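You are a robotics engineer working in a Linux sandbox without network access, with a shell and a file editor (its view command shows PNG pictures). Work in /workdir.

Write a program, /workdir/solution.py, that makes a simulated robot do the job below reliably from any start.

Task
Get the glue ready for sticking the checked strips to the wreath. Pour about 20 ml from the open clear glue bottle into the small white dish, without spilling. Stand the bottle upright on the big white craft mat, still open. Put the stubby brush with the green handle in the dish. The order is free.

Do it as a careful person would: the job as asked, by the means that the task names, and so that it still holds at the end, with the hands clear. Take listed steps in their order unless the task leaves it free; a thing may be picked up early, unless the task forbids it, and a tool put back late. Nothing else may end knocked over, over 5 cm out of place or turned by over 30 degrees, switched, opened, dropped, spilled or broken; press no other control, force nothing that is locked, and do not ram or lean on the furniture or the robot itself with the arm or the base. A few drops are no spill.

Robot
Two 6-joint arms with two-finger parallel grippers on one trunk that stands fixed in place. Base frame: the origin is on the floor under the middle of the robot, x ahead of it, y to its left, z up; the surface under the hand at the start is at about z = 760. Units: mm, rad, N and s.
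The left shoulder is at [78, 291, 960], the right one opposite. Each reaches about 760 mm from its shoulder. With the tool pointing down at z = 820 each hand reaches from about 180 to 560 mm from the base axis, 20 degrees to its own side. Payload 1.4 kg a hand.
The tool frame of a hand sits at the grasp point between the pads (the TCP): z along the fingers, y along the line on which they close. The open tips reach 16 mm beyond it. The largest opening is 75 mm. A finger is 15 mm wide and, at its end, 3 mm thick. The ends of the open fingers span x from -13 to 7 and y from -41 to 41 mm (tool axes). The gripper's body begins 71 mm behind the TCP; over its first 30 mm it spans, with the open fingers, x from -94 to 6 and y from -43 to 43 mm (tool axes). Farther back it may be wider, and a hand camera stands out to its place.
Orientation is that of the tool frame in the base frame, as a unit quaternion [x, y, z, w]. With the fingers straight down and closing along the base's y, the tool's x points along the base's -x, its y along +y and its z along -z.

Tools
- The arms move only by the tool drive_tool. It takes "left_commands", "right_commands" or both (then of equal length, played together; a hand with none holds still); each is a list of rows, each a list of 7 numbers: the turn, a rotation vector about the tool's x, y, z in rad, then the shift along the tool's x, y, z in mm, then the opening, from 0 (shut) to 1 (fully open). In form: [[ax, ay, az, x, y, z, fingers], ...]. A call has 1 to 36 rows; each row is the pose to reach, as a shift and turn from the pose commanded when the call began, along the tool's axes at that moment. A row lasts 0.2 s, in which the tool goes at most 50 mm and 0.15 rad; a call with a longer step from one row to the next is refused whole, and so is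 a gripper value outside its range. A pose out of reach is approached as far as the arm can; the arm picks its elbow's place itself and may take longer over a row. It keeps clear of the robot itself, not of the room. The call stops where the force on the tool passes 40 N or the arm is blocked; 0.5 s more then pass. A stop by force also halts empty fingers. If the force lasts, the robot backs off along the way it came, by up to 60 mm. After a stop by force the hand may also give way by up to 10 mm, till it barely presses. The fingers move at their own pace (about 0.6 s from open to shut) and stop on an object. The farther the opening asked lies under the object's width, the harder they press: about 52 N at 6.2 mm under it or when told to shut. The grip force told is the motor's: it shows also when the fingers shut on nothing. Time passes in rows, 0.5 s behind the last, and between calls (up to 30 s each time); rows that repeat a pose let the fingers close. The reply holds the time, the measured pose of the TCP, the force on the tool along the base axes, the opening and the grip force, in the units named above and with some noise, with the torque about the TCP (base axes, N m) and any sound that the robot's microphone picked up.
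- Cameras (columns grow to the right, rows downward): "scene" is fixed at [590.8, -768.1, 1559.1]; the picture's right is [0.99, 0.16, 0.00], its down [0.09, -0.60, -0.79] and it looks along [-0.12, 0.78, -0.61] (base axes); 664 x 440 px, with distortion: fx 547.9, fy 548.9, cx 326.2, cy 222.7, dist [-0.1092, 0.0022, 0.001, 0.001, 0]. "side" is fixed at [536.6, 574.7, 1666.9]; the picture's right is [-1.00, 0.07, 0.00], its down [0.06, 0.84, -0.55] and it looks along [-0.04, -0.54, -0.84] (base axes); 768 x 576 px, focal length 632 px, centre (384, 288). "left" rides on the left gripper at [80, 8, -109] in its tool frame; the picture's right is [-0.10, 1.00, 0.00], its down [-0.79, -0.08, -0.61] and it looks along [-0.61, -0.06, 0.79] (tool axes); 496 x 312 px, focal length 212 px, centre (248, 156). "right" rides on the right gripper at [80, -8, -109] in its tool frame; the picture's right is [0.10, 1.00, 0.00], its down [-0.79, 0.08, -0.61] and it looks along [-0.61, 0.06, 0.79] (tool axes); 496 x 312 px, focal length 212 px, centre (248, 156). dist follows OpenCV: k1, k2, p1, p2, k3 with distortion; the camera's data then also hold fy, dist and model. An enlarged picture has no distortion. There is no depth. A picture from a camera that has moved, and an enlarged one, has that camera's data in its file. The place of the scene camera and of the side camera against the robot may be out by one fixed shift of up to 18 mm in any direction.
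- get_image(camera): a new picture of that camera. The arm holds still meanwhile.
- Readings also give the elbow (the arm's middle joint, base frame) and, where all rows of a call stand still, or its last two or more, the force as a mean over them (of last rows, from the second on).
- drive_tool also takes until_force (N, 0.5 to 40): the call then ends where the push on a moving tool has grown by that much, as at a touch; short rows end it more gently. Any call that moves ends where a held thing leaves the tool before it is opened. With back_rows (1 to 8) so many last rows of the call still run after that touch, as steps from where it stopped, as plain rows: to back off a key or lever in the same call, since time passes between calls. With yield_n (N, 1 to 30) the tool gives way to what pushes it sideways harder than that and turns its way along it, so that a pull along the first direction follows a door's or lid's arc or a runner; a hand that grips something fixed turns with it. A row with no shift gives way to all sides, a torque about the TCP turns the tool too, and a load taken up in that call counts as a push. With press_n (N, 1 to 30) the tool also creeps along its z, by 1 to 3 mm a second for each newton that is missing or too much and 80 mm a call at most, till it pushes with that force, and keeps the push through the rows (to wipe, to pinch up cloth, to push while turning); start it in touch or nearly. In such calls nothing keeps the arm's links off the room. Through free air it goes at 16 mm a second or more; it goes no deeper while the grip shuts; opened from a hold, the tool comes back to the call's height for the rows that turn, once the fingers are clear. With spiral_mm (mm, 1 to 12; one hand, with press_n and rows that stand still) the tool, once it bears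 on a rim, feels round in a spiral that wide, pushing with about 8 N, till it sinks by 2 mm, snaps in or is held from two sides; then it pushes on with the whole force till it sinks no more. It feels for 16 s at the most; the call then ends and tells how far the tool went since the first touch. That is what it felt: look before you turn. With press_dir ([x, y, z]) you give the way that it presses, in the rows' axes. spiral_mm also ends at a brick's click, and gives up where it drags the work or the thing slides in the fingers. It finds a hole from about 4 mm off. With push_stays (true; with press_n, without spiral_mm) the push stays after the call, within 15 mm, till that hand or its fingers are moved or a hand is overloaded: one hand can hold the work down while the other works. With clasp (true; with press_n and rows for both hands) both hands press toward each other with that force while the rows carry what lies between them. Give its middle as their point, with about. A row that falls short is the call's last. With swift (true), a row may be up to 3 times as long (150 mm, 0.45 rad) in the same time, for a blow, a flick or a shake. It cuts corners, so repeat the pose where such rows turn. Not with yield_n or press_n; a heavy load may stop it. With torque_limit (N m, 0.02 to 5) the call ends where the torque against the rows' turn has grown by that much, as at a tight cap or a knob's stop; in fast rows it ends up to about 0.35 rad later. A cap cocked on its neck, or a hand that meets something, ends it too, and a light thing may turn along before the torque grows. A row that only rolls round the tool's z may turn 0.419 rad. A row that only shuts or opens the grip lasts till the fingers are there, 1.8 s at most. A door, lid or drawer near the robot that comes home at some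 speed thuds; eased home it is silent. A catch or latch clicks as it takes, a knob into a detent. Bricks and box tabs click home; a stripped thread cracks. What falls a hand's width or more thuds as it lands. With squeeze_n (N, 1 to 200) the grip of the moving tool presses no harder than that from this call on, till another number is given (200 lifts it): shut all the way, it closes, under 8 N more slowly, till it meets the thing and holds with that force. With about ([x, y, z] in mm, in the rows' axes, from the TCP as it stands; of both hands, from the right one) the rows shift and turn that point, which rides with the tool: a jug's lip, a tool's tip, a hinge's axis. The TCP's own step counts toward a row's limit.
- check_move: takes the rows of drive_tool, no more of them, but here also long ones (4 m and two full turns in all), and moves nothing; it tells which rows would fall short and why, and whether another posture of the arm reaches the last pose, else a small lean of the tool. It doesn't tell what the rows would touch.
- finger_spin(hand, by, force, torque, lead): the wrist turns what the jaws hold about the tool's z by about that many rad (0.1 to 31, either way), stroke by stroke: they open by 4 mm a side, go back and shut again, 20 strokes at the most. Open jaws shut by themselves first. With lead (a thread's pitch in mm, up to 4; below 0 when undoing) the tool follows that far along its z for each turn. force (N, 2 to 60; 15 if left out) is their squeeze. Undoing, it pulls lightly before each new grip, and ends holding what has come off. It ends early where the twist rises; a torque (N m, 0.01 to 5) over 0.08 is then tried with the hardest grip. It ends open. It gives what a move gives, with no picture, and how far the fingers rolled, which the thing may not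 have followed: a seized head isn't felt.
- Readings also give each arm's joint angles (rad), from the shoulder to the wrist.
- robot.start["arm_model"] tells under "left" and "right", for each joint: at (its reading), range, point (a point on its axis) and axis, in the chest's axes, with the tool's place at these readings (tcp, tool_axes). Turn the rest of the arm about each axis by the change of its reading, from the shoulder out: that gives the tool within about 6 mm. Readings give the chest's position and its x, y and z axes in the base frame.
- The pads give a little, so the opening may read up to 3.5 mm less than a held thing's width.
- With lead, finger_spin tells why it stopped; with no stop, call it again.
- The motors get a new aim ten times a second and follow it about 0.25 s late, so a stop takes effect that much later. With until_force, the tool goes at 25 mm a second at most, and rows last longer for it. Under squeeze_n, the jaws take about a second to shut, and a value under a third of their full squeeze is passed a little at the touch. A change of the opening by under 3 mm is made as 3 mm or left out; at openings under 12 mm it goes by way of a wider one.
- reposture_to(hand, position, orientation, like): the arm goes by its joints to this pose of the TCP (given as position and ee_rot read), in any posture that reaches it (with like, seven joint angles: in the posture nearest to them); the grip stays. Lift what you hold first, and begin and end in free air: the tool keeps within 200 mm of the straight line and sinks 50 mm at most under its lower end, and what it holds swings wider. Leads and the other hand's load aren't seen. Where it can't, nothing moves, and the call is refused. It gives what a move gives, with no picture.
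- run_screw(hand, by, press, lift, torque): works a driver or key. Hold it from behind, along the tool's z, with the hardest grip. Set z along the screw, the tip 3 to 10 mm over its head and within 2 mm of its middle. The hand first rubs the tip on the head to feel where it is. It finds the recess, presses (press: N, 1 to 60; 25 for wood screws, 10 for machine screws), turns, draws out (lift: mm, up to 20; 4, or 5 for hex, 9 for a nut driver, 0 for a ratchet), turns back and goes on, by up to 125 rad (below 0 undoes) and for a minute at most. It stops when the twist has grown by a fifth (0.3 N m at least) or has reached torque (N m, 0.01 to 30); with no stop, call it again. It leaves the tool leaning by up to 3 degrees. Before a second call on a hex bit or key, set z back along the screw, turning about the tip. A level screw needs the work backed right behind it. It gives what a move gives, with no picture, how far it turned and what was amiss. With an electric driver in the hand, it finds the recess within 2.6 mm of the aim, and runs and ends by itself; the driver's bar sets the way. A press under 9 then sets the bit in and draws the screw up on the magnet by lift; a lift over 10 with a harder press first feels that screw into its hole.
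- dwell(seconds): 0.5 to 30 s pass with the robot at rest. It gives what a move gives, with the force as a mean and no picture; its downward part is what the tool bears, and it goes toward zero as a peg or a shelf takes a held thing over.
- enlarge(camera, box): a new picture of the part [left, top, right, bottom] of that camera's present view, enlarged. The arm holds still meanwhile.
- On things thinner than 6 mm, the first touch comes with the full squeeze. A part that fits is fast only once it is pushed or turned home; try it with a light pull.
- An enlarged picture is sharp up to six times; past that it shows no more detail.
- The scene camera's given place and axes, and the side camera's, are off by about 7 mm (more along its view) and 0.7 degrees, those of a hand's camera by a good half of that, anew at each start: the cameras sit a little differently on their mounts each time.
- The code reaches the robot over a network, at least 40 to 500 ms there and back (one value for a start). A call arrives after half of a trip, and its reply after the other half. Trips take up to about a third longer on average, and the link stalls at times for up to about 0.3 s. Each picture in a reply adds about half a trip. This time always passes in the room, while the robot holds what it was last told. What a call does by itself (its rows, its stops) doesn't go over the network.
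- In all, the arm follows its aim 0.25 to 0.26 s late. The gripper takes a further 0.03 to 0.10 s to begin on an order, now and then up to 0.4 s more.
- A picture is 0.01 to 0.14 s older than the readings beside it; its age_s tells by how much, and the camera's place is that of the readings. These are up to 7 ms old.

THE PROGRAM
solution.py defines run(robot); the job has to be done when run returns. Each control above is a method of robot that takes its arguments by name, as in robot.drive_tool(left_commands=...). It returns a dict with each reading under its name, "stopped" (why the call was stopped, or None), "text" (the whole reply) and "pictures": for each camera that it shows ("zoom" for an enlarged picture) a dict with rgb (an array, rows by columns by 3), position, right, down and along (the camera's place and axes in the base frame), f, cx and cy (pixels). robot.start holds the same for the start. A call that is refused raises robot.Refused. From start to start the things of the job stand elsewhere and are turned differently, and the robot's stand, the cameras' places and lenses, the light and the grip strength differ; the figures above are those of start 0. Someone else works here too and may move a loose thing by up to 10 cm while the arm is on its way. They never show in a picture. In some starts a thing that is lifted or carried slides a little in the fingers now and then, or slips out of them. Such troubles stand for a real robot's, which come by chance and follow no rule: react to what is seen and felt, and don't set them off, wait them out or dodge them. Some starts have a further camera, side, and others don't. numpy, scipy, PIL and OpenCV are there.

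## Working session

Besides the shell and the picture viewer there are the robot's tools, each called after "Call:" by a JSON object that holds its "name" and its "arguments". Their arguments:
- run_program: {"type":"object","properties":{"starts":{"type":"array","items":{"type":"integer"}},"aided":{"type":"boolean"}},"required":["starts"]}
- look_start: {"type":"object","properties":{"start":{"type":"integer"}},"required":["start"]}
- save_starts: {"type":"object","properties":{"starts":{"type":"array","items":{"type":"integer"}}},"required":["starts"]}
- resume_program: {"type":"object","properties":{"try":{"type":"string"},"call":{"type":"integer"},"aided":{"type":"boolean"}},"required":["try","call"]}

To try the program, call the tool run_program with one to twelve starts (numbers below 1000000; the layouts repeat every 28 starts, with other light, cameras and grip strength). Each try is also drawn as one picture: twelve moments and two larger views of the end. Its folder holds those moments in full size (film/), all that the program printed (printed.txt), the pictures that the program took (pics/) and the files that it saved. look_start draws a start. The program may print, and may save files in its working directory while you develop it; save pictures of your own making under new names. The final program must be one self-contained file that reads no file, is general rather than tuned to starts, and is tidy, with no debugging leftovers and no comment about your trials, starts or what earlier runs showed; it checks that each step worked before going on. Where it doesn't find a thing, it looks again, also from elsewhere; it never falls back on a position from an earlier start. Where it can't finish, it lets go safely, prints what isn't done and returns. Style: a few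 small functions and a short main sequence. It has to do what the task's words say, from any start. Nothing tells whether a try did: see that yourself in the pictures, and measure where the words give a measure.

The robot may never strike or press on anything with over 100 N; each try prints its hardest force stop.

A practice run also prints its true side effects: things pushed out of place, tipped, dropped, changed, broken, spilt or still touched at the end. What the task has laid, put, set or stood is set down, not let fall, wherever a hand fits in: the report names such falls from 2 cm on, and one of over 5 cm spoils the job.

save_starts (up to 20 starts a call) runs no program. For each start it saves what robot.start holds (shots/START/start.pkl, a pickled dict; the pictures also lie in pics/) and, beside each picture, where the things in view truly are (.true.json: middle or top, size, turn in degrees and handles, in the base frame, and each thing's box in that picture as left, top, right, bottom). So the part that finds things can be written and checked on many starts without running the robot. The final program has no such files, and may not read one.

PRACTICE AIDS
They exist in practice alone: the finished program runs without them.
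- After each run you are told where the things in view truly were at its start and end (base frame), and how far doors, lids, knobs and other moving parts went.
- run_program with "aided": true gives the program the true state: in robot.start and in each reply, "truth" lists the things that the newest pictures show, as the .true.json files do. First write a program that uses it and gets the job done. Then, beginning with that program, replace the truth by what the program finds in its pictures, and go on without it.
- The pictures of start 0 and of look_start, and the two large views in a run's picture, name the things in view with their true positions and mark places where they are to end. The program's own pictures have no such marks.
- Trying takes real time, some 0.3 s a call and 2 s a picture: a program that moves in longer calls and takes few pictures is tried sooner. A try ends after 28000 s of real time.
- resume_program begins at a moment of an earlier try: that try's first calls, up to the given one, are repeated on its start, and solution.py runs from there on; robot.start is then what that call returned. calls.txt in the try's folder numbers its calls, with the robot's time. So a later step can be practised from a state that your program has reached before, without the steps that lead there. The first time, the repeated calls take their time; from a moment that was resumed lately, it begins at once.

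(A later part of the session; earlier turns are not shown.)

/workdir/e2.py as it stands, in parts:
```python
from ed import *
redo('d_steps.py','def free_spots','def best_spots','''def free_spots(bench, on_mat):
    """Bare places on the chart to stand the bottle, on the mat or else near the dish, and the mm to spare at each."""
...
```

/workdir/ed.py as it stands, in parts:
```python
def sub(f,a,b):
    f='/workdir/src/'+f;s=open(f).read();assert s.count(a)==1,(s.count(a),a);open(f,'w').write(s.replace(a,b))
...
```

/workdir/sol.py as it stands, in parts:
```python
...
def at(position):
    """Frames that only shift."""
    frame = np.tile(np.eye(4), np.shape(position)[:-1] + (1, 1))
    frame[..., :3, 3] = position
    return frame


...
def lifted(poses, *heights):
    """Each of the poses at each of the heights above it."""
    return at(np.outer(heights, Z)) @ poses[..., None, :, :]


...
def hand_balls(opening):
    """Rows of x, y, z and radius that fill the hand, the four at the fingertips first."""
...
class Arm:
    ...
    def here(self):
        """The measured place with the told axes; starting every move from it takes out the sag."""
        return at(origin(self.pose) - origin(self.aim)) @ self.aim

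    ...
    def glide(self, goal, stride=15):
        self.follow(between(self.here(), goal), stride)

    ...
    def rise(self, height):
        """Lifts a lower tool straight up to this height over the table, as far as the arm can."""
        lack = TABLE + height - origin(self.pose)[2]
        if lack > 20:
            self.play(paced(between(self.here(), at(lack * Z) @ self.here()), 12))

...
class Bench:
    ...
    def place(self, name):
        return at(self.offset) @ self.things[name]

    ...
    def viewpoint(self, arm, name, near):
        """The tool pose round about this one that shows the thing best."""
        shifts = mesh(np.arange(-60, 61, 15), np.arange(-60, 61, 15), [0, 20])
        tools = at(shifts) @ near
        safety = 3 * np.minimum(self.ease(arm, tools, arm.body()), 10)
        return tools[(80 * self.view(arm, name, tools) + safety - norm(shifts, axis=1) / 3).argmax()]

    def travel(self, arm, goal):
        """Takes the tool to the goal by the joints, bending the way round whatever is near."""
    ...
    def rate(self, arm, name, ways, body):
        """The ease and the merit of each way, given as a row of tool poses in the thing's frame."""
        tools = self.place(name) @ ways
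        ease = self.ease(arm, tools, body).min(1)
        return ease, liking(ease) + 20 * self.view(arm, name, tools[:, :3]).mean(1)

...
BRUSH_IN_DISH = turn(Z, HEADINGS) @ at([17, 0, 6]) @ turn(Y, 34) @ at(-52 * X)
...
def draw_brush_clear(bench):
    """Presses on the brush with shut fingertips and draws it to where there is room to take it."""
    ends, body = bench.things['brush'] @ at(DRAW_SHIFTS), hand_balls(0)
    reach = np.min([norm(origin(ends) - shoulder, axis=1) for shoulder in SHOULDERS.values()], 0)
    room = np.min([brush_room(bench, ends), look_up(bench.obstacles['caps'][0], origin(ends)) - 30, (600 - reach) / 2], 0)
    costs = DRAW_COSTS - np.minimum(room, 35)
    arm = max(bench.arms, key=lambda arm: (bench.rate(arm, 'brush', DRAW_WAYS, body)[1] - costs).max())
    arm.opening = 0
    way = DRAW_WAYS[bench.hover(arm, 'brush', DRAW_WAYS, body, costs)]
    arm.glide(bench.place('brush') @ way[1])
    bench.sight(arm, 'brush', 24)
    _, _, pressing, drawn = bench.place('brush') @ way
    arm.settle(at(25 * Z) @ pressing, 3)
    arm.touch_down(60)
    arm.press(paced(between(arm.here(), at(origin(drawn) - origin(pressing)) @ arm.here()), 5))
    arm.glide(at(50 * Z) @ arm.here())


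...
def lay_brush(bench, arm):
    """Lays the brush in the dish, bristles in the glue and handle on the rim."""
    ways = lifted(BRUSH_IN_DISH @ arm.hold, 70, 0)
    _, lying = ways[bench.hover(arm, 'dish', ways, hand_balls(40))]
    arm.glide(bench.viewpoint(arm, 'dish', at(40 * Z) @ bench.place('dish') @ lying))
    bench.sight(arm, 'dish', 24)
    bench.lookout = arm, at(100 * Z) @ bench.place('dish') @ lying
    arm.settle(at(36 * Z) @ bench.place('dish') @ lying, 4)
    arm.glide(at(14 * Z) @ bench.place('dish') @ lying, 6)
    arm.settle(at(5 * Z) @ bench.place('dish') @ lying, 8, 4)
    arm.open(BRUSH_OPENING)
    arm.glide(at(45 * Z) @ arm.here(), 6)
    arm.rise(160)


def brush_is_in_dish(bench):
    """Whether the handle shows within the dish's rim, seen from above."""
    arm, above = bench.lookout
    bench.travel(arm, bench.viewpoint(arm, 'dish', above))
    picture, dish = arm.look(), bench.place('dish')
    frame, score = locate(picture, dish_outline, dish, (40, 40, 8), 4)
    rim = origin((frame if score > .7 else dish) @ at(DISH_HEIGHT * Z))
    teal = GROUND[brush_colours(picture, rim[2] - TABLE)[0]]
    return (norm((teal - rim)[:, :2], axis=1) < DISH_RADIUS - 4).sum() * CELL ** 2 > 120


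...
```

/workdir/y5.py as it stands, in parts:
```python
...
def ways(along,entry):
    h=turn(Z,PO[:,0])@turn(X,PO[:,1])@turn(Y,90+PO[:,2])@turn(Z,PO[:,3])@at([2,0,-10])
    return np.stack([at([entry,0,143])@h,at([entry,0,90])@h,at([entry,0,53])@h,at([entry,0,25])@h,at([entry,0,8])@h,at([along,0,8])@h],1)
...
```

```bash
cd /workdir; cut -c1-170 runs/025_start48/log.txt | head -90
```

```text
1 get_image scene bottle[581 -152 820]/91/0 dish[378 -46 775]/-22/0 brush[386 -106 767]/3/0 cap[300 -280 779]/-90/0 mat[733 52 761]/-90/0
2 get_image left
3 get_image right
4 dwell None
5 get_image scene
> find_brush 0.78 [366.8 -130.8 760.] yaw14
> locate dish 1.04 [378. -56. 760.] yaw0
> locate bottle 0.78 [582. -172. 760.] yaw0
6 t221 r 19r [336 -131 925] F [-1 -1 0] w 0.0 err [2 8 4] 0.9d
7 get_image right
> find_brush 0.94 [371.2 -104.1 766.] yaw3
> locate dish 1.28 [376.4 -43.3 766.] yaw0
> offset [4.4 26.7 6.] view 1.00
8 t225 r 3r [350 -123 917] F [-1 2 0] w 0.0 err [-6 -3 -4] 0.2d
9 get_image right
> find_brush 0.94 [371.9 -106. 766.] yaw4
> locate dish 1.38 [377.2 -45.2 766.] yaw0
> offset [5.2 24.8 6.] view 1.00
> hover brush right 397 [18. 22.5 10. 90.] ease [82.1 39.1 16.5 36.6]
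10 t229 r 6r [385 -109 842] F [-5 -1 0] w 0.0 err [2 -1 2] 0.3d
11 get_image right
> find_brush 0.93 [366.5 -101.5 766.] yaw5
> locate dish 1.23 [373.7 -40.7 763.8] lean[-0. -0.] yaw-0
> offset [-0.3 29.4 6.] view 1.00
12 t231 r 3r [389 -101 822] F [-2 -2 1] w 0.0 err [2 -2 1] 0.2d
13 t232 r 1r [389 -98 822] F [-2 -2 1] w 0.0 err [2 1 1] 0.4d
14 t236 r 18r [392 -95 789] F [-1 -1 6] w 0.0 press=3 err [3 3 -33] 0.9d
15 t240 r 18r [392 -94 789] F [-1 -2 6] w 0.0 press=3 err [0 0 0] 1.0d
16 t244 r 16r [369 -104 788] F [5 3 6] w 0.0 press=3 err [48 27 -1] 13.0d
17 t246 r 4r [314 -132 806] F [-1 1 -1] w 0.0 err [-55 -28 -32] 0.6d
put_brush: the right arm was held up
18 t247 r 1r [314 -133 806] F [1 1 -1] w 49.8 err [0 -1 0] 0.4d
19 t250 r 12r [314 -134 937] F [-1 -1 -3] w 49.8 err [0 -1 -3] 0.6d
20 t255 r 18r [-9 -511 978] F [-1 0 -2] w 49.8 err [3 0 1] 0.2d
21 get_image scene brush[322 -133 767]/26/0
> find_brush 0.91 [302.9 -155.3 760.] yaw29
> locate dish 1.05 [374. -56. 760.] yaw0
> locate bottle 0.77 [582. -172. 760.] yaw0
22 t266 r 24r [295 -127 923] F [-1 -2 -1] w 49.8 err [-1 3 5] 0.5d
23 get_image right
> find_brush 0.95 [317.4 -147.7 766.] yaw30
> locate dish 0.86 [382.5 -52.4 766.] yaw0
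> offset [14.5 7.6 6.] view 1.00
> hover brush right 74 [0 0 85 0] ease [78.3 61.1 16.8]
24 t270 r 7r [314 -153 831] F [-1 0 2] w 49.8 err [3 -2 2] 0.9d
25 get_image right
> find_brush 0.95 [310.6 -145.6 766.] yaw27
> locate dish 0.25 [361.7 -76.3 766.] yaw0
> offset [7.7 9.7 6.] view 1.00
26 t273 r 3r [305 -148 812] F [0 0 2] w 49.8 err [1 1 0] 0.9d
27 t277 r 18r [305 -147 778] F [0 0 6] w 49.7 press=3 err [0 1 -34] 0.8d
28 t281 r 18r [305 -147 778] F [0 0 8] w 49.7 press=3 err [0 0 0] 0.7d
29 get_image right brush[323 -133 767]/26/0
> find_brush 0.91 [309.5 -141.2 761.9] yaw30
> locate dish 0.57 [366.6 -33.9 761.9] yaw0
> offset [6.6 14.1 1.9] view 1.00
30 t284 r 2r [304 -147 778] F [0 0 6] w 49.7 err [1 -2 0] 1.0d
31 t288 r 12r [306 -150 777] F [-2 -2 7] w 29.3 press=3 squee=12 err [2 -4 -1] 1.8d
32 t290 r 8r [298 -149 825] F [-1 -2 -3] w 29.1 err [-8 1 -12] 0.8d
33 t296 r 24r [327 -3 891] F [-3 -9 0] w 29.1 err [1 2 6] 0.8d
34 get_image right brush[314 1 859]/134/31
> locate dish 1.34 [391.1 -32.1 779.] lean[-2. 1.] yaw0
> offset [22.2 28.3 18.9] view 1.00
> hover dish right 16 ease [23.1 8.7]
35 t298 r 2r [339 10 873] F [-5 -7 0] w 29.1 err [-3 1 0] 0.7d
36 get_image right brush[325 16 840]/134/31
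> locate dish 1.44 [391.2 -33.2 778.6] lean[-2. 0.] yaw0
> offset [22.2 26.8 18.6] view 1.00
37 t301 r 9r [403 -53 860] F [4 8 0] w 29.1 err [2 0 -9] 0.7d
38 t302 r 1r [401 -54 867] F [1 1 -3] w 29.1 err [-1 -2 -1] 1.1d
39 t304 r 4r [404 -48 861] F [0 -1 1] w 29.1 err [3 4 14] 1.0d
40 t306 r 6r [402 -52 837] F [0 1 2] w 29.1 err [1 1 -1] 0.9d
41 t306 r 1r [401 -52 834] F [1 3 -1] w 50.2 err [-1 -1 -2] 0.7d
42 t309 r 8r [399 -57 870] F [0 0 -2] w 50.2 err [-2 -4 -10] 0.9d
43 t310 r 5r [400 -56 918] F [1 0 -2] w 50.2 err [1 1 -2] 0.9d
44 t313 r 9r [401 -48 944] F [6 8 2] w 50.2 err [0 4 12] 1.1d
45 get_image right dish[378 -46 775]/-23/0 brush[385 -51 785]/138/29
> locate dish 1.05 [394.9 -41. 778.8] lean[0.9 -0.1] yaw0
> brush_is_in_dish True
46 t319 r 20r [304 -516 979] F [6 -4 2] w 50.2 err [2 -3 -6] 0.8d
47 t323 r 19r [-13 -509 979] F [1 0 1] w 50.2 err [-1 2 2] 0.7d
48 get_image scene
zoom tacky glue bottle
49 enlarge scene bottle[581 -152 820]/91/0 dish[378 -46 775]/-23/0 brush[385 -51 785]/138/29 mat[733 52 761]/-90/0
zoom glue dish
50 enlarge scene bottle[581 -152 820]/91/0 dish[378 -46 775]/-23/0 brush[385 -51 785]/138/29 mat[733 52 761]/-90/0
```

```bash
cd /workdir; for f in $(grep -l "draw_brush_out" runs/02*/log.txt); do echo $f; grep -B22 "draw_brush_out" $f | grep -E "hover|16r|17r|3r|4r" | tail -4 | cut -c1-150;  grep -A6 "draw_brush_out" $f | grep "brush\[" | cut -c1-150; done 2>/dev/null | head -70
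```

```text
runs/021_start41/log.txt
> hover brush right 373 [4. 337.5 10. 90.] ease [63.6 47. 22.6 41.5]
73 t221 r 3r [220 -46 820] F [1 0 2] w 0.0 err [0 0 -1] 0.5d
76 t234 r 17r [270 -94 790] F [-5 -1 6] w 0.0 press=3 press=[3.539828409684186e-17, -0.17364817766693025, 0.984807753012208] err [-8 5 -1] 2.0d
77 t235 r 3r [272 -101 816] F [1 1 -2] w 0.0 err [2 -7 -14] 0.7d
81 get_image scene brush[260 -90 767]/160/0
runs/024_start33/log.txt
> hover brush right 133 [-10. 247.5 10. 90.] ease [49.6 47.6 24.6 36.1]
135 t406 r 3r [221 10 821] F [2 -1 2] w 0.0 err [1 0 0] 0.8d
138 t418 r 16r [280 -27 793] F [-4 -2 5] w 0.0 press=3 err [-8 5 -1] 2.3d
139 t420 r 3r [282 -35 815] F [-2 -2 -3] w 0.0 err [2 -8 -18] 1.0d
143 get_image scene brush[274 -47 767]/-103/0
```

```bash
cd /workdir; cat > e1.py <<'EOF'
from ed import *
sub('d_steps.py',"""@ arm.here()), 5))
    arm.glide(at(50 * Z) @ arm.here())
""","""@ arm.here()), 5))
    arm.rise(90)
""")
sub('d_steps.py',"""    ways = lifted(BRUSH_IN_DISH @ arm.hold, 70, 0)
    _, lying""","""    ways = lifted(BRUSH_IN_DISH @ arm.hold, 70, 0)
    bench.lookout = arm, at(30 * Z) @ ways[bench.rate(arm, 'dish', ways, hand_balls(40))[1].argmax(), 0]
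    _, lying""")
sub('d_steps.py',"""    bench.lookout = arm, at(100 * Z) @ bench.place('dish') @ lying
""","")
sub('d_steps.py',"bench.travel(arm, bench.viewpoint(arm, 'dish', above))","bench.travel(arm, bench.viewpoint(arm, 'dish', bench.place('dish') @ above))")
EOF
python3 e1.py; ./mk.sh; python3 -c "import sol"; ls runs | sed 's/.*start//' | sort -n | uniq | tr '\n' ' '; cp -r src src_v5; cp sol.py sol_v5.py
```

```text
0 2 3 4 9 10 14 18 19 20 21 22 24 26 27 28 29 30 31 33 34 35 36 37 39 40 41 43 44 45 48 51 53 
```

Call:
{"name": "run_program", "arguments": {"starts": [57,59,60,66,69,70,74,75,77,78,80,82], "aided": true}}

```text
start 57: the program ran to its end; ended at 312 s after 108 calls; force stops 0; side effects: none; picture: runs/026_start57/film.png
truly, at the start (base frame, mm): tacky glue bottle middle [358.0, -175.0, 818.0], turned 5.0 degrees; glue dish middle [473.0, -27.0, 775.0], turned -119.0 degrees; craft mat middle [783.0, 52.0, 761.0], turned -90.0 degrees; stubby brush middle [262.0, -7.0, 767.0], turned 80.0 degrees; glue bottle cap middle [350.0, -280.0, 779.0], turned -90.0 degrees; spring clamp middle [493.0, 205.0, 765.0], turned -75.0 degrees; fifth clamp jaw middle [505.0, 212.0, 765.0], turned to -0.0 degrees (shut 0.0, open 34.0); spring clamp middle [513.0, 270.0, 765.0], turned -24.0 degrees; fourth clamp jaw middle [515.0, 283.0, 765.0], turned to -0.0 degrees (shut 0.0, open 34.0); glue stick middle [573.0, -348.0, 774.0], slid to 0.0 (shut 0.0, open 60.0); spring clamp middle [506.0, 323.0, 765.0], turned 22.0 degrees; third clamp jaw middle [498.0, 334.0, 765.0], turned to -0.0 degrees (shut 0.0, open 34.0)
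truly, at the end (base frame, mm): tacky glue bottle middle [636.0, 294.0, 820.0], turned 59.0 degrees; glue dish middle [473.0, -27.0, 775.0], turned -119.0 degrees; craft mat middle [783.0, 52.0, 761.0], turned -90.0 degrees; stubby brush middle [480.0, -31.0, 785.0], turned 144.0 degrees
truly, parts that move: fifth clamp jaw turns from 0 (shut) to 34 (open) degrees: -0 at the start, -0 to -0 on the way, -0 at the end; fourth clamp jaw turns from 0 (shut) to 34 (open) degrees: -0 at the start, -0 to -0 on the way, -0 at the end; glue stick slides from 0 (shut) to 60 (open) mm: 0 at the start, 0 to 0 on the way, 0 at the end; third clamp jaw turns from 0 (shut) to 34 (open) degrees: -0 at the start, -0 to -0 on the way, -0 at the end; first clamp jaw turns from 0 (shut) to 34 (open) degrees: -0 at the start, -0 to -0 on the way, -0 at the end; second clamp jaw turns from 0 (shut) to 34 (open) degrees: -0 at the start, -0 to -0 on the way, -0 at the end; glue gun switch slides from 0 (shut) to 6 (open) mm: -0 at the start, -0 to -0 on the way, -0 at the end; glue gun trigger turns from 0 (shut) to 17 (open) degrees: -0 at the start, -0 to -0 on the way, -0 at the end
The dish holds about 19.1 ml of glue.

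start 59: the program ran to its end; ended at 367 s after 125 calls; force stops 0; side effects: none; picture: runs/026_start59/film.png
truly, at the start (base frame, mm): tacky glue bottle middle [730.0, -48.0, 818.0], turned -95.0 degrees; glue dish middle [438.0, -5.0, 775.0], turned -127.0 degrees; craft mat middle [764.0, 273.0, 761.0], turned -45.0 degrees; stubby brush middle [579.0, -220.0, 767.0], turned 18.0 degrees; spring clamp middle [452.0, 176.0, 765.0], turned -30.0 degrees; spring clamp middle [419.0, 235.0, 765.0], turned 21.0 degrees; third clamp jaw middle [363.0, 270.0, 765.0], turned to -0.0 degrees (shut 0.0, open 34.0); spring clamp middle [376.0, 268.0, 765.0], turned 67.0 degrees; fourth clamp jaw middle [411.0, 247.0, 765.0], turned to -0.0 degrees (shut 0.0, open 34.0); fifth clamp jaw middle [455.0, 189.0, 765.0], turned to -0.0 degrees (shut 0.0, open 34.0); spring clamp middle [342.0, 312.0, 765.0], turned 33.0 degrees; second clamp jaw middle [331.0, 321.0, 765.0], turned to -0.0 degrees (shut 0.0, open 34.0); spring clamp middle [305.0, 345.0, 765.0], turned 55.0 degrees; first clamp jaw middle [292.0, 350.0, 765.0], turned to -0.0 degrees (shut 0.0, open 34.0); wire wreath ring middle [247.0, 502.0, 767.0], turned -33.0 degrees
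truly, at the end (base frame, mm): tacky glue bottle middle [551.0, 309.0, 820.0], turned 57.0 degrees; glue dish middle [438.0, -5.0, 775.0], turned -127.0 degrees; craft mat middle [764.0, 273.0, 761.0], turned -45.0 degrees; stubby brush middle [444.0, -11.0, 785.0], turned 133.0 degrees; wire wreath ring middle [247.0, 502.0, 767.0], turned -33.0 degrees; fabric strip middle [196.0, 744.0, 762.0], its own corners [[41.0, 566.0, 762.0], [394.0, 872.0, 760.0], [371.0, 907.0, 760.0], [12.0, 595.0, 765.0]], 100% lying open; first clamp jaw middle [292.0, 350.0, 765.0], turned to -0.0 degrees (shut 0.0, open 34.0); stringy fabric strip middle [274.0, 715.0, 762.0], its own corners [[107.0, 550.0, 760.0], [482.0, 831.0, 763.0], [460.0, 866.0, 761.0], [77.0, 579.0, 765.0]], 100% lying open; spring clamp middle [305.0, 345.0, 765.0], turned 55.0 degrees; fabric strip middle [174.0, 822.0, 762.0], its own corners [[24.0, 638.0, 762.0], [360.0, 967.0, 760.0], [333.0, 999.0, 760.0], [-5.0, 668.0, 760.0]], 100% lying open; second clamp jaw middle [331.0, 321.0, 765.0], turned to -0.0 degrees (shut 0.0, open 34.0)
truly, parts that move: third clamp jaw turns from 0 (shut) to 34 (open) degrees: -0 at the start, -0 to -0 on the way, -0 at the end; fourth clamp jaw turns from 0 (shut) to 34 (open) degrees: -0 at the start, -0 to -0 on the way, -0 at the end; fifth clamp jaw turns from 0 (shut) to 34 (open) degrees: -0 at the start, -0 to -0 on the way, -0 at the end; second clamp jaw turns from 0 (shut) to 34 (open) degrees: -0 at the start, -0 to -0 on the way, -0 at the end; first clamp jaw turns from 0 (shut) to 34 (open) degrees: -0 at the start, -0 to -0 on the way, -0 at the end; glue stick slides from 0 (shut) to 60 (open) mm: 0 at the start, 0 to 0 on the way, 0 at the end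; glue gun trigger turns from 0 (shut) to 17 (open) degrees: -0 at the start, -0 to -0 on the way, -0 at the end; glue gun switch slides from 0 (shut) to 6 (open) mm: -0 at the start, -0 to -0 on the way, -0 at the end
pour_glue: the bottle is out of reach
The dish holds about 19.1 ml of glue.

start 60: the program ran to its end; ended at 423 s after 152 calls; force stops 0; side effects: none; picture: runs/026_start60/film.png
truly, at the start (base frame, mm): tacky glue bottle middle [358.0, -217.0, 818.0], turned -30.0 degrees; glue dish middle [425.0, 6.0, 775.0], turned 156.0 degrees; craft mat middle [733.0, 52.0, 761.0], turned -90.0 degrees; stubby brush middle [203.0, -148.0, 767.0], turned -94.0 degrees; glue bottle cap middle [300.0, -280.0, 779.0], turned -90.0 degrees; spring clamp middle [443.0, 205.0, 765.0], turned -75.0 degrees; fifth clamp jaw middle [455.0, 212.0, 765.0], turned to -0.0 degrees (shut 0.0, open 34.0); glue stick middle [523.0, -348.0, 774.0], slid to 0.0 (shut 0.0, open 60.0); spring clamp middle [463.0, 270.0, 765.0], turned -24.0 degrees; fourth clamp jaw middle [465.0, 283.0, 765.0], turned to -0.0 degrees (shut 0.0, open 34.0); spring clamp middle [456.0, 323.0, 765.0], turned 22.0 degrees; third clamp jaw middle [448.0, 334.0, 765.0], turned to -0.0 degrees (shut 0.0, open 34.0); glue gun switch middle [574.0, -427.0, 789.0], slid to -0.0 (shut 0.0, open 6.0); glue gun middle [636.0, -382.0, 774.0], turned 6.0 degrees; glue gun trigger middle [616.0, -377.0, 774.0], turned to -0.0 degrees (shut 0.0, open 17.0); spring clamp middle [462.0, 379.0, 765.0], turned -12.0 degrees
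truly, at the end (base frame, mm): tacky glue bottle middle [596.0, -144.0, 820.0], turned -38.0 degrees; glue dish middle [425.0, 6.0, 775.0], turned 156.0 degrees; craft mat middle [733.0, 52.0, 761.0], turned -90.0 degrees; stubby brush middle [434.0, 4.0, 785.0], turned 169.0 degrees
truly, parts that move: fifth clamp jaw turns from 0 (shut) to 34 (open) degrees: -0 at the start, -0 to -0 on the way, -0 at the end; glue stick slides from 0 (shut) to 60 (open) mm: 0 at the start, 0 to 0 on the way, 0 at the end; fourth clamp jaw turns from 0 (shut) to 34 (open) degrees: -0 at the start, -0 to -0 on the way, -0 at the end; third clamp jaw turns from 0 (shut) to 34 (open) degrees: -0 at the start, -0 to -0 on the way, -0 at the end; glue gun switch slides from 0 (shut) to 6 (open) mm: -0 at the start, -0 to -0 on the way, -0 at the end; glue gun trigger turns from 0 (shut) to 17 (open) degrees: -0 at the start, -0 to -0 on the way, -0 at the end; second clamp jaw turns from 0 (shut) to 34 (open) degrees: -0 at the start, -0 to -0 on the way, -0 at the end; first clamp jaw turns from 0 (shut) to 34 (open) degrees: -0 at the start, -0 to -0 on the way, -0 at the end
put_brush: the brush left the fingers
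The dish holds about 19.7 ml of glue.

start 66: the program ran to its end; ended at 290 s after 107 calls; force stops 0; side effects: none; picture: runs/026_start66/film.png
truly, at the start (base frame, mm): tacky glue bottle middle [431.0, -223.0, 818.0], turned -1.0 degrees; glue dish middle [412.0, -104.0, 775.0], turned 164.0 degrees; craft mat middle [683.0, 2.0, 761.0], turned -90.0 degrees; stubby brush middle [237.0, -176.0, 767.0], turned 150.0 degrees; glue bottle cap middle [250.0, -330.0, 779.0], turned -90.0 degrees; spring clamp middle [393.0, 155.0, 765.0], turned -75.0 degrees; fifth clamp jaw middle [405.0, 162.0, 765.0], turned to -0.0 degrees (shut 0.0, open 34.0); glue stick middle [473.0, -398.0, 774.0], slid to 0.0 (shut 0.0, open 60.0); spring clamp middle [413.0, 220.0, 765.0], turned -24.0 degrees; fourth clamp jaw middle [415.0, 233.0, 765.0], turned to -0.0 degrees (shut 0.0, open 34.0); spring clamp middle [406.0, 273.0, 765.0], turned 22.0 degrees; third clamp jaw middle [398.0, 284.0, 765.0], turned to -0.0 degrees (shut 0.0, open 34.0); glue gun middle [586.0, -432.0, 774.0], turned 6.0 degrees; glue gun trigger middle [566.0, -427.0, 774.0], turned to -0.0 degrees (shut 0.0, open 17.0); spring clamp middle [412.0, 329.0, 765.0], turned -12.0 degrees; clear ruler middle [623.0, -297.0, 763.0], turned -85.0 degrees
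truly, at the end (base frame, mm): tacky glue bottle middle [560.0, -135.0, 820.0], turned 8.0 degrees; glue dish middle [412.0, -104.0, 775.0], turned 164.0 degrees; craft mat middle [683.0, 2.0, 761.0], turned -90.0 degrees; stubby brush middle [410.0, -95.0, 785.0], turned -82.0 degrees; glue bottle cap middle [250.0, -330.0, 779.0], turned -90.0 degrees
truly, parts that move: fifth clamp jaw turns from 0 (shut) to 34 (open) degrees: -0 at the start, -0 to -0 on the way, -0 at the end; glue stick slides from 0 (shut) to 60 (open) mm: 0 at the start, 0 to 0 on the way, 0 at the end; fourth clamp jaw turns from 0 (shut) to 34 (open) degrees: -0 at the start, -0 to -0 on the way, -0 at the end; third clamp jaw turns from 0 (shut) to 34 (open) degrees: -0 at the start, -0 to -0 on the way, -0 at the end; glue gun trigger turns from 0 (shut) to 17 (open) degrees: -0 at the start, -0 to -0 on the way, -0 at the end; glue gun switch slides from 0 (shut) to 6 (open) mm: -0 at the start, -0 to -0 on the way, -0 at the end; first clamp jaw turns from 0 (shut) to 34 (open) degrees: -0 at the start, -0 to -0 on the way, -0 at the end; second clamp jaw turns from 0 (shut) to 34 (open) degrees: -0 at the start, -0 to -0 on the way, -0 at the end
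The dish holds about 22.9 ml of glue.

start 69: the program ran to its end; ended at 386 s after 145 calls; force stops 0; side effects: stencil brush tipped; picture: runs/026_start69/film.png
truly, at the start (base frame, mm): tacky glue bottle middle [400.0, -291.0, 818.0], turned 120.0 degrees; glue dish middle [314.0, 115.0, 775.0], turned -88.0 degrees; craft mat middle [733.0, 52.0, 761.0], turned -90.0 degrees; stubby brush middle [211.0, -40.0, 767.0], turned 161.0 degrees; glue bottle cap middle [300.0, -280.0, 779.0], turned -90.0 degrees; spring clamp middle [443.0, 205.0, 765.0], turned -75.0 degrees; fifth clamp jaw middle [455.0, 212.0, 765.0], turned to -0.0 degrees (shut 0.0, open 34.0); glue stick middle [523.0, -348.0, 774.0], slid to 0.0 (shut 0.0, open 60.0); spring clamp middle [463.0, 270.0, 765.0], turned -24.0 degrees; fourth clamp jaw middle [465.0, 283.0, 765.0], turned to -0.0 degrees (shut 0.0, open 34.0); sponge middle [460.0, -725.0, 776.0]; spring clamp middle [456.0, 323.0, 765.0], turned 22.0 degrees; third clamp jaw middle [448.0, 334.0, 765.0], turned to -0.0 degrees (shut 0.0, open 34.0); glue gun middle [636.0, -382.0, 774.0], turned 6.0 degrees; glue gun trigger middle [616.0, -377.0, 774.0], turned to -0.0 degrees (shut 0.0, open 17.0); spring clamp middle [462.0, 379.0, 765.0], turned -12.0 degrees
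truly, at the end (base frame, mm): tacky glue bottle middle [602.0, -134.0, 820.0], turned 158.0 degrees; glue dish middle [311.0, 115.0, 775.0], turned -88.0 degrees; craft mat middle [733.0, 52.0, 761.0], turned -90.0 degrees; stubby brush middle [318.0, 110.0, 785.0], turned 147.0 degrees; glue bottle cap middle [300.0, -280.0, 779.0], turned -90.0 degrees
truly, parts that move: fifth clamp jaw turns from 0 (shut) to 34 (open) degrees: -0 at the start, -0 to -0 on the way, -0 at the end; glue stick slides from 0 (shut) to 60 (open) mm: 0 at the start, 0 to 0 on the way, 0 at the end; fourth clamp jaw turns from 0 (shut) to 34 (open) degrees: -0 at the start, -0 to -0 on the way, -0 at the end; third clamp jaw turns from 0 (shut) to 34 (open) degrees: -0 at the start, -0 to -0 on the way, -0 at the end; glue gun trigger turns from 0 (shut) to 17 (open) degrees: -0 at the start, -0 to -0 on the way, -0 at the end; glue gun switch slides from 0 (shut) to 6 (open) mm: -0 at the start, -0 to -0 on the way, -0 at the end; second clamp jaw turns from 0 (shut) to 34 (open) degrees: -0 at the start, -0 to -0 on the way, -0 at the end; first clamp jaw turns from 0 (shut) to 34 (open) degrees: -0 at the start, -0 to -0 on the way, -0 at the end
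put_brush: the brush left the fingers
The dish holds about 19.7 ml of glue.

start 70: the program ran to its end; ended at 370 s after 148 calls; force stops 0; side effects: none; picture: runs/026_start70/film.png
truly, at the start (base frame, mm): tacky glue bottle middle [456.0, -138.0, 818.0], turned -109.0 degrees; glue dish middle [351.0, 66.0, 775.0], turned -166.0 degrees; craft mat middle [783.0, 102.0, 761.0], turned -90.0 degrees; stubby brush middle [393.0, -52.0, 767.0], turned 125.0 degrees; spring clamp middle [493.0, 255.0, 765.0], turned -75.0 degrees; fifth clamp jaw middle [505.0, 262.0, 765.0], turned to -0.0 degrees (shut 0.0, open 34.0); glue bottle cap middle [350.0, -230.0, 779.0], turned -90.0 degrees; spring clamp middle [513.0, 320.0, 765.0], turned -24.0 degrees; fourth clamp jaw middle [515.0, 333.0, 765.0], turned to -0.0 degrees (shut 0.0, open 34.0); spring clamp middle [506.0, 373.0, 765.0], turned 22.0 degrees; third clamp jaw middle [498.0, 384.0, 765.0], turned to -0.0 degrees (shut 0.0, open 34.0); sponge middle [510.0, -675.0, 776.0]; glue stick middle [573.0, -298.0, 774.0], slid to 0.0 (shut 0.0, open 60.0); spring clamp middle [512.0, 429.0, 765.0], turned -12.0 degrees; second clamp jaw middle [512.0, 443.0, 765.0], turned to -0.0 degrees (shut 0.0, open 34.0)
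truly, at the end (base frame, mm): tacky glue bottle middle [638.0, 213.0, 820.0], turned 60.0 degrees; glue dish middle [351.0, 66.0, 775.0], turned -166.0 degrees; craft mat middle [783.0, 102.0, 761.0], turned -90.0 degrees; stubby brush middle [357.0, 72.0, 785.0], turned -136.0 degrees
truly, parts that move: fifth clamp jaw turns from 0 (shut) to 34 (open) degrees: -0 at the start, -0 to -0 on the way, -0 at the end; fourth clamp jaw turns from 0 (shut) to 34 (open) degrees: -0 at the start, -0 to -0 on the way, -0 at the end; third clamp jaw turns from 0 (shut) to 34 (open) degrees: -0 at the start, -0 to -0 on the way, -0 at the end; glue stick slides from 0 (shut) to 60 (open) mm: 0 at the start, 0 to 0 on the way, 0 at the end; second clamp jaw turns from 0 (shut) to 34 (open) degrees: -0 at the start, -0 to -0 on the way, -0 at the end; first clamp jaw turns from 0 (shut) to 34 (open) degrees: -0 at the start, -0 to -0 on the way, -0 at the end; glue gun trigger turns from 0 (shut) to 17 (open) degrees: -0 at the start, -0 to -0 on the way, -0 at the end
put_brush: the brush is not where it was seen
The dish holds about 19.1 ml of glue.

start 74: the program ran to its end; ended at 481 s after 181 calls; force stops 0; side effects: none; picture: runs/026_start74/film.png
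truly, at the start (base frame, mm): tacky glue bottle middle [149.0, -473.0, 818.0], turned 161.0 degrees; glue dish middle [348.0, -180.0, 775.0], turned 140.0 degrees; craft mat middle [591.0, -517.0, 761.0], turned -135.0 degrees; stubby brush middle [221.0, -410.0, 767.0], turned -160.0 degrees; glue bottle cap middle [50.0, -445.0, 779.0], turned -135.0 degrees; spring clamp middle [494.0, -204.0, 765.0], turned -120.0 degrees; fifth clamp jaw middle [507.0, -208.0, 765.0], turned to -0.0 degrees (shut 0.0, open 34.0); spring clamp middle [554.0, -172.0, 765.0], turned -69.0 degrees; fourth clamp jaw middle [565.0, -164.0, 765.0], turned to -0.0 degrees (shut 0.0, open 34.0); spring clamp middle [587.0, -129.0, 765.0], turned -23.0 degrees; third clamp jaw middle [588.0, -115.0, 765.0], turned to -0.0 degrees (shut 0.0, open 34.0); glue stick middle [159.0, -652.0, 774.0], slid to 0.0 (shut 0.0, open 60.0); spring clamp middle [630.0, -94.0, 765.0], turned -57.0 degrees; second clamp jaw middle [639.0, -84.0, 765.0], turned to -0.0 degrees (shut 0.0, open 34.0)
truly, at the end (base frame, mm): tacky glue bottle middle [382.0, -563.0, 820.0], turned -79.0 degrees; glue dish middle [348.0, -180.0, 775.0], turned 140.0 degrees; craft mat middle [591.0, -517.0, 761.0], turned -135.0 degrees; stubby brush middle [354.0, -186.0, 785.0], turned 135.0 degrees; glue bottle cap middle [50.0, -445.0, 779.0], turned -135.0 degrees; glue stick middle [159.0, -652.0, 774.0], slid to 0.0 (shut 0.0, open 60.0); glue gun switch middle [140.0, -743.0, 789.0], slid to -0.0 (shut 0.0, open 6.0); glue gun middle [215.0, -756.0, 774.0], turned -39.0 degrees; glue gun trigger middle [205.0, -737.0, 774.0], turned to -0.0 degrees (shut 0.0, open 17.0); sponge middle [-152.0, -873.0, 776.0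]; clear ruler middle [337.0, -686.0, 763.0], turned -130.0 degrees
truly, parts that move: fifth clamp jaw turns from 0 (shut) to 34 (open) degrees: -0 at the start, -0 to -0 on the way, -0 at the end; fourth clamp jaw turns from 0 (shut) to 34 (open) degrees: -0 at the start, -0 to -0 on the way, -0 at the end; third clamp jaw turns from 0 (shut) to 34 (open) degrees: -0 at the start, -0 to -0 on the way, -0 at the end; glue stick slides from 0 (shut) to 60 (open) mm: 0 at the start, 0 to 0 on the way, 0 at the end; second clamp jaw turns from 0 (shut) to 34 (open) degrees: -0 at the start, -0 to -0 on the way, -0 at the end; glue gun switch slides from 0 (shut) to 6 (open) mm: -0 at the start, -0 to -0 on the way, -0 at the end; glue gun trigger turns from 0 (shut) to 17 (open) degrees: -0 at the start, -0 to -0 on the way, -0 at the end; first clamp jaw turns from 0 (shut) to 34 (open) degrees: -0 at the start, -0 to -0 on the way, -0 at the end
pour_glue: row 1 steps farther than a row can; nothing moved
The dish holds about 19.1 ml of glue.

start 75: the program ran to its end; ended at 322 s after 122 calls; force stops 0; side effects: none; picture: runs/026_start75/film.png
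truly, at the start (base frame, mm): tacky glue bottle middle [642.0, -15.0, 818.0], turned -165.0 degrees; glue dish middle [513.0, 41.0, 775.0], turned -161.0 degrees; craft mat middle [764.0, 273.0, 761.0], turned -45.0 degrees; stubby brush middle [500.0, -181.0, 767.0], turned 142.0 degrees; third clamp jaw middle [363.0, 270.0, 765.0], turned to -0.0 degrees (shut 0.0, open 34.0); spring clamp middle [376.0, 268.0, 765.0], turned 67.0 degrees; spring clamp middle [419.0, 235.0, 765.0], turned 21.0 degrees; spring clamp middle [342.0, 312.0, 765.0], turned 33.0 degrees; fourth clamp jaw middle [411.0, 247.0, 765.0], turned to -0.0 degrees (shut 0.0, open 34.0); second clamp jaw middle [331.0, 321.0, 765.0], turned to -0.0 degrees (shut 0.0, open 34.0); spring clamp middle [452.0, 176.0, 765.0], turned -30.0 degrees; spring clamp middle [305.0, 345.0, 765.0], turned 55.0 degrees; fifth clamp jaw middle [455.0, 189.0, 765.0], turned to -0.0 degrees (shut 0.0, open 34.0); first clamp jaw middle [292.0, 350.0, 765.0], turned to -0.0 degrees (shut 0.0, open 34.0); wire wreath ring middle [247.0, 502.0, 767.0], turned -33.0 degrees
truly, at the end (base frame, mm): tacky glue bottle middle [565.0, 301.0, 820.0], turned 173.0 degrees; glue dish middle [513.0, 45.0, 775.0], turned -160.0 degrees; craft mat middle [764.0, 273.0, 761.0], turned -45.0 degrees; stubby brush middle [522.0, 43.0, 785.0], turned 160.0 degrees; wire wreath ring middle [247.0, 502.0, 767.0], turned -33.0 degrees; fabric strip middle [196.0, 744.0, 762.0], its own corners [[41.0, 566.0, 762.0], [394.0, 872.0, 760.0], [371.0, 907.0, 760.0], [12.0, 595.0, 765.0]], 100% lying open; first clamp jaw middle [292.0, 350.0, 765.0], turned to -0.0 degrees (shut 0.0, open 34.0); spring clamp middle [305.0,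 345.0, 765.0], turned 55.0 degrees; stringy fabric strip middle [274.0, 715.0, 762.0], its own corners [[107.0, 550.0, 760.0], [482.0, 831.0, 763.0], [460.0, 866.0, 761.0], [77.0, 579.0, 765.0]], 100% lying open; fabric strip middle [174.0, 822.0, 762.0], its own corners [[24.0, 638.0, 762.0], [360.0, 967.0, 760.0], [333.0, 999.0, 760.0], [-5.0, 668.0, 760.0]], 100% lying open; second clamp jaw middle [331.0, 321.0, 765.0], turned to -0.0 degrees (shut 0.0, open 34.0); spring clamp middle [342.0, 312.0, 765.0], turned 33.0 degrees
truly, parts that move: third clamp jaw turns from 0 (shut) to 34 (open) degrees: -0 at the start, -0 to -0 on the way, -0 at the end; fourth clamp jaw turns from 0 (shut) to 34 (open) degrees: -0 at the start, -0 to -0 on the way, -0 at the end; second clamp jaw turns from 0 (shut) to 34 (open) degrees: -0 at the start, -0 to -0 on the way, -0 at the end; fifth clamp jaw turns from 0 (shut) to 34 (open) degrees: -0 at the start, -0 to -0 on the way, -0 at the end; first clamp jaw turns from 0 (shut) to 34 (open) degrees: -0 at the start, -0 to -0 on the way, -0 at the end; glue stick slides from 0 (shut) to 60 (open) mm: 0 at the start, 0 to 0 on the way, 0 at the end; glue gun trigger turns from 0 (shut) to 17 (open) degrees: -0 at the start, -0 to -0 on the way, -0 at the end
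The dish holds about 25.5 ml of glue.

start 77: the program ran to its end; ended at 381 s after 136 calls; force stops 0; side effects: none; picture: runs/026_start77/film.png
truly, at the start (base frame, mm): tacky glue bottle middle [146.0, -469.0, 818.0], turned 3.0 degrees; glue dish middle [378.0, -195.0, 775.0], turned 105.0 degrees; craft mat middle [591.0, -517.0, 761.0], turned -135.0 degrees; stubby brush middle [206.0, -252.0, 767.0], turned -81.0 degrees; glue bottle cap middle [50.0, -445.0, 779.0], turned -135.0 degrees; spring clamp middle [494.0, -204.0, 765.0], turned -120.0 degrees; fifth clamp jaw middle [507.0, -208.0, 765.0], turned to -0.0 degrees (shut 0.0, open 34.0); glue stick middle [159.0, -652.0, 774.0], slid to 0.0 (shut 0.0, open 60.0); spring clamp middle [554.0, -172.0, 765.0], turned -69.0 degrees; fourth clamp jaw middle [565.0, -164.0, 765.0], turned to -0.0 degrees (shut 0.0, open 34.0); clear ruler middle [337.0, -686.0, 763.0], turned -130.0 degrees
truly, at the end (base frame, mm): tacky glue bottle middle [371.0, -546.0, 820.0], turned -19.0 degrees; glue dish middle [378.0, -195.0, 775.0], turned 105.0 degrees; craft mat middle [591.0, -517.0, 761.0], turned -135.0 degrees; stubby brush middle [374.0, -203.0, 785.0], turned 60.0 degrees; glue bottle cap middle [50.0, -445.0, 779.0], turned -135.0 degrees; glue stick middle [159.0, -652.0, 774.0], slid to 0.0 (shut 0.0, open 60.0); glue gun middle [215.0, -756.0, 774.0], turned -39.0 degrees; glue gun trigger middle [205.0, -737.0, 774.0], turned to -0.0 degrees (shut 0.0, open 17.0); clear ruler middle [337.0, -686.0, 763.0], turned -130.0 degrees
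truly, parts that move: fifth clamp jaw turns from 0 (shut) to 34 (open) degrees: -0 at the start, -0 to -0 on the way, -0 at the end; glue stick slides from 0 (shut) to 60 (open) mm: 0 at the start, 0 to 0 on the way, 0 at the end; fourth clamp jaw turns from 0 (shut) to 34 (open) degrees: -0 at the start, -0 to -0 on the way, -0 at the end; glue gun trigger turns from 0 (shut) to 17 (open) degrees: -0 at the start, -0 to -0 on the way, -0 at the end; third clamp jaw turns from 0 (shut) to 34 (open) degrees: -0 at the start, -0 to -0 on the way, -0 at the end; second clamp jaw turns from 0 (shut) to 34 (open) degrees: -0 at the start, -0 to -0 on the way, -0 at the end; first clamp jaw turns from 0 (shut) to 34 (open) degrees: -0 at the start, -0 to -0 on the way, -0 at the end
The dish holds about 20.3 ml of glue.

start 78: the program ran to its end; ended at 460 s after 180 calls; force stops 0; side effects: none; picture: runs/026_start78/film.png
truly, at the start (base frame, mm): tacky glue bottle middle [640.0, -29.0, 818.0], turned 63.0 degrees; glue dish middle [487.0, -63.0, 775.0], turned 6.0 degrees; craft mat middle [764.0, 273.0, 761.0], turned -45.0 degrees; stubby brush middle [582.0, -189.0, 767.0], turned 87.0 degrees; spring clamp middle [452.0, 176.0, 765.0], turned -30.0 degrees; third clamp jaw middle [363.0, 270.0, 765.0], turned to -0.0 degrees (shut 0.0, open 34.0); spring clamp middle [376.0, 268.0, 765.0], turned 67.0 degrees; spring clamp middle [419.0, 235.0, 765.0], turned 21.0 degrees; fifth clamp jaw middle [455.0, 189.0, 765.0], turned to -0.0 degrees (shut 0.0, open 34.0); fourth clamp jaw middle [411.0, 247.0, 765.0], turned to -0.0 degrees (shut 0.0, open 34.0); spring clamp middle [342.0, 312.0, 765.0], turned 33.0 degrees; second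 clamp jaw middle [331.0, 321.0, 765.0], turned to -0.0 degrees (shut 0.0, open 34.0); spring clamp middle [305.0, 345.0, 765.0], turned 55.0 degrees; first clamp jaw middle [292.0, 350.0, 765.0], turned to -0.0 degrees (shut 0.0, open 34.0)
truly, at the end (base frame, mm): tacky glue bottle middle [556.0, 326.0, 820.0], turned -56.0 degrees; glue dish middle [487.0, -63.0, 775.0], turned 6.0 degrees; craft mat middle [764.0, 273.0, 761.0], turned -45.0 degrees; stubby brush middle [497.0, -65.0, 785.0], turned 153.0 degrees; wire wreath ring middle [247.0, 502.0, 767.0], turned -33.0 degrees; fabric strip middle [196.0, 744.0, 762.0], its own corners [[41.0, 566.0, 762.0], [394.0, 872.0, 760.0], [371.0, 907.0, 760.0], [12.0, 595.0, 765.0]], 100% lying open; first clamp jaw middle [292.0, 350.0, 765.0], turned to -0.0 degrees (shut 0.0, open 34.0); stringy fabric strip middle [274.0, 715.0, 762.0], its own corners [[107.0, 550.0, 760.0], [482.0, 831.0, 763.0], [460.0, 866.0, 761.0], [77.0, 579.0, 765.0]], 100% lying open; spring clamp middle [305.0, 345.0, 765.0], turned 55.0 degrees; fabric strip middle [174.0, 822.0, 762.0], its own corners [[24.0, 638.0, 762.0], [360.0, 967.0, 760.0], [333.0, 999.0, 760.0], [-5.0, 668.0, 760.0]], 100% lying open; second clamp jaw middle [331.0, 321.0, 765.0], turned to -0.0 degrees (shut 0.0, open 34.0); spring clamp middle [342.0, 312.0, 765.0], turned 33.0 degrees
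truly, parts that move: third clamp jaw turns from 0 (shut) to 34 (open) degrees: -0 at the start, -0 to -0 on the way, -0 at the end; fifth clamp jaw turns from 0 (shut) to 34 (open) degrees: -0 at the start, -0 to -0 on the way, -0 at the end; fourth clamp jaw turns from 0 (shut) to 34 (open) degrees: -0 at the start, -0 to -0 on the way, -0 at the end; second clamp jaw turns from 0 (shut) to 34 (open) degrees: -0 at the start, -0 to -0 on the way, -0 at the end; first clamp jaw turns from 0 (shut) to 34 (open) degrees: -0 at the start, -0 to -0 on the way, -0 at the end; glue stick slides from 0 (shut) to 60 (open) mm: 0 at the start, 0 to 0 on the way, 0 at the end; glue gun trigger turns from 0 (shut) to 17 (open) degrees: -0 at the start, -0 to -0 on the way, -0 at the end; glue gun switch slides from 0 (shut) to 6 (open) mm: -0 at the start, -0 to -0 on the way, -0 at the end
put_brush: the brush left the fingers
put_brush: the dish is not where it was seen
put_brush: the brush is not in the dish
The dish holds about 19.7 ml of glue.

start 80: the program ran to its end; ended at 554 s after 201 calls; force stops 0; side effects: none; picture: runs/026_start80/film.png
truly, at the start (base frame, mm): tacky glue bottle middle [387.0, 185.0, 818.0], turned 147.0 degrees; glue dish middle [223.0, 222.0, 775.0], turned 20.0 degrees; craft mat middle [446.0, 520.0, 761.0], turned -45.0 degrees; stubby brush middle [228.0, 15.0, 767.0], turned -15.0 degrees; spring clamp middle [133.0, 423.0, 765.0], turned -30.0 degrees; fifth clamp jaw middle [137.0, 436.0, 765.0], turned to -0.0 degrees (shut 0.0, open 34.0); glue bottle cap middle [375.0, -21.0, 779.0], turned -45.0 degrees; spring clamp middle [101.0, 483.0, 765.0], turned 21.0 degrees; fourth clamp jaw middle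 [93.0, 494.0, 765.0], turned to -0.0 degrees (shut 0.0, open 34.0); near fabric edge middle [363.0, 564.0, 771.0], its own corners [[344.0, 560.0, 764.0], [445.0, 390.0, 763.0], [478.0, 414.0, 765.0], [372.0, 575.0, 772.0]], 67% lying open; spring clamp middle [58.0, 516.0, 765.0], turned 67.0 degrees; thread tangle middle [500.0, 494.0, 764.0]; third clamp jaw middle [45.0, 518.0, 765.0], turned to -0.0 degrees (shut 0.0, open 34.0); check fabric middle [411.0, 581.0, 774.0], its own corners [[373.0, 575.0, 772.0], [478.0, 415.0, 767.0], [521.0, 414.0, 771.0], [427.0, 590.0, 779.0]], 48% lying open; loose thread middle [522.0, 506.0, 763.0]; far fabric edge middle [454.0, 584.0, 773.0], its own corners [[427.0, 590.0, 780.0], [522.0, 415.0, 772.0], [547.0, 432.0, 766.0], [462.0, 593.0, 763.0]], 47% lying open
truly, at the end (base frame, mm): tacky glue bottle middle [212.0, 618.0, 820.0], turned 95.0 degrees; glue dish middle [223.0, 222.0, 775.0], turned 20.0 degrees; craft mat middle [446.0, 520.0, 761.0], turned -45.0 degrees; stubby brush middle [235.0, 12.0, 767.0], turned -27.0 degrees; spring clamp middle [23.0, 559.0, 765.0], turned 33.0 degrees; second clamp jaw middle [13.0, 569.0, 765.0], turned to -0.0 degrees (shut 0.0, open 34.0); spring clamp middle [-13.0, 593.0, 765.0], turned 55.0 degrees; first clamp jaw middle [-26.0, 597.0, 765.0], turned to -0.0 degrees (shut 0.0, open 34.0); third clamp jaw middle [45.0, 518.0, 765.0], turned to -0.0 degrees (shut 0.0, open 34.0); spring clamp middle [58.0, 516.0, 765.0], turned 67.0 degrees; fourth clamp jaw middle [93.0, 494.0, 765.0], turned to -0.0 degrees (shut 0.0, open 34.0); spring clamp middle [101.0, 483.0, 765.0], turned 21.0 degrees; fifth clamp jaw middle [137.0, 436.0, 765.0], turned to -0.0 degrees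 (shut 0.0, open 34.0); spring clamp middle [133.0, 423.0, 765.0], turned -30.0 degrees; wire wreath ring middle [-71.0, 750.0, 767.0], turned -33.0 degrees; near fabric edge middle [363.0, 564.0, 771.0], its own corners [[344.0, 560.0, 764.0], [445.0, 390.0, 763.0], [478.0, 414.0, 765.0], [372.0, 575.0, 772.0]], 67% lying open
truly, parts that move: fifth clamp jaw turns from 0 (shut) to 34 (open) degrees: -0 at the start, -0 to -0 on the way, -0 at the end; fourth clamp jaw turns from 0 (shut) to 34 (open) degrees: -0 at the start, -0 to -0 on the way, -0 at the end; third clamp jaw turns from 0 (shut) to 34 (open) degrees: -0 at the start, -0 to -0 on the way, -0 at the end; second clamp jaw turns from 0 (shut) to 34 (open) degrees: -0 at the start, -0 to -0 on the way, -0 at the end; first clamp jaw turns from 0 (shut) to 34 (open) degrees: -0 at the start, -0 to -0 on the way, -0 at the end; glue stick slides from 0 (shut) to 60 (open) mm: 0 at the start, 0 to 0 on the way, 0 at the end; glue gun trigger turns from 0 (shut) to 17 (open) degrees: -0 at the start, -0 to -0 on the way, -0 at the end; glue gun switch slides from 0 (shut) to 6 (open) mm: -0 at the start, -0 to -0 on the way, -0 at the end
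put_brush: the dish is not where it was seen
put_brush: the dish is not where it was seen
put_brush: the brush is not where it was seen
put_brush: the brush is not where it was seen
put_brush: the brush is not where it was seen
put_brush: the brush is not where it was seen
put_brush: the brush is not where it was seen
put_brush: the brush is not where it was seen
Not done: put brush
The dish holds about 20.3 ml of glue.

start 82: the program ran to its end; ended at 298 s after 100 calls; force stops 0; side effects: none; picture: runs/026_start82/film.png
truly, at the start (base frame, mm): tacky glue bottle middle [306.0, -24.0, 818.0], turned -105.0 degrees; glue dish middle [348.0, 143.0, 775.0], turned 91.0 degrees; craft mat middle [683.0, 102.0, 761.0], turned -90.0 degrees; stubby brush middle [220.0, -104.0, 767.0], turned 40.0 degrees; spring clamp middle [393.0, 255.0, 765.0], turned -75.0 degrees; fifth clamp jaw middle [405.0, 262.0, 765.0], turned to -0.0 degrees (shut 0.0, open 34.0); spring clamp middle [413.0, 320.0, 765.0], turned -24.0 degrees; fourth clamp jaw middle [415.0, 333.0, 765.0], turned to -0.0 degrees (shut 0.0, open 34.0); glue bottle cap middle [250.0, -230.0, 779.0], turned -90.0 degrees; spring clamp middle [406.0, 373.0, 765.0], turned 22.0 degrees; third clamp jaw middle [398.0, 384.0, 765.0], turned to -0.0 degrees (shut 0.0, open 34.0); spring clamp middle [412.0, 429.0, 765.0], turned -12.0 degrees; second clamp jaw middle [412.0, 443.0, 765.0], turned to -0.0 degrees (shut 0.0, open 34.0); spring clamp middle [410.0, 478.0, 765.0], turned 10.0 degrees; first clamp jaw middle [404.0, 491.0, 765.0], turned to -0.0 degrees (shut 0.0, open 34.0); glue stick middle [473.0, -298.0, 774.0], slid to 0.0 (shut 0.0, open 60.0)
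truly, at the end (base frame, mm): tacky glue bottle middle [575.0, 313.0, 820.0], turned 90.0 degrees; glue dish middle [348.0, 143.0, 775.0], turned 91.0 degrees; craft mat middle [683.0, 102.0, 761.0], turned -90.0 degrees; stubby brush middle [356.0, 141.0, 785.0], turned 167.0 degrees; glue bottle cap middle [250.0, -230.0, 779.0], turned -90.0 degrees
truly, parts that move: fifth clamp jaw turns from 0 (shut) to 34 (open) degrees: -0 at the start, -0 to -0 on the way, -0 at the end; fourth clamp jaw turns from 0 (shut) to 34 (open) degrees: -0 at the start, -0 to -0 on the way, -0 at the end; third clamp jaw turns from 0 (shut) to 34 (open) degrees: -0 at the start, -0 to -0 on the way, -0 at the end; second clamp jaw turns from 0 (shut) to 34 (open) degrees: -0 at the start, -0 to -0 on the way, -0 at the end; first clamp jaw turns from 0 (shut) to 34 (open) degrees: -0 at the start, -0 to -0 on the way, -0 at the end; glue stick slides from 0 (shut) to 60 (open) mm: 0 at the start, 0 to 0 on the way, 0 at the end; glue gun trigger turns from 0 (shut) to 17 (open) degrees: -0 at the start, -0 to -0 on the way, -0 at the end
The dish holds about 19.1 ml of glue.
```

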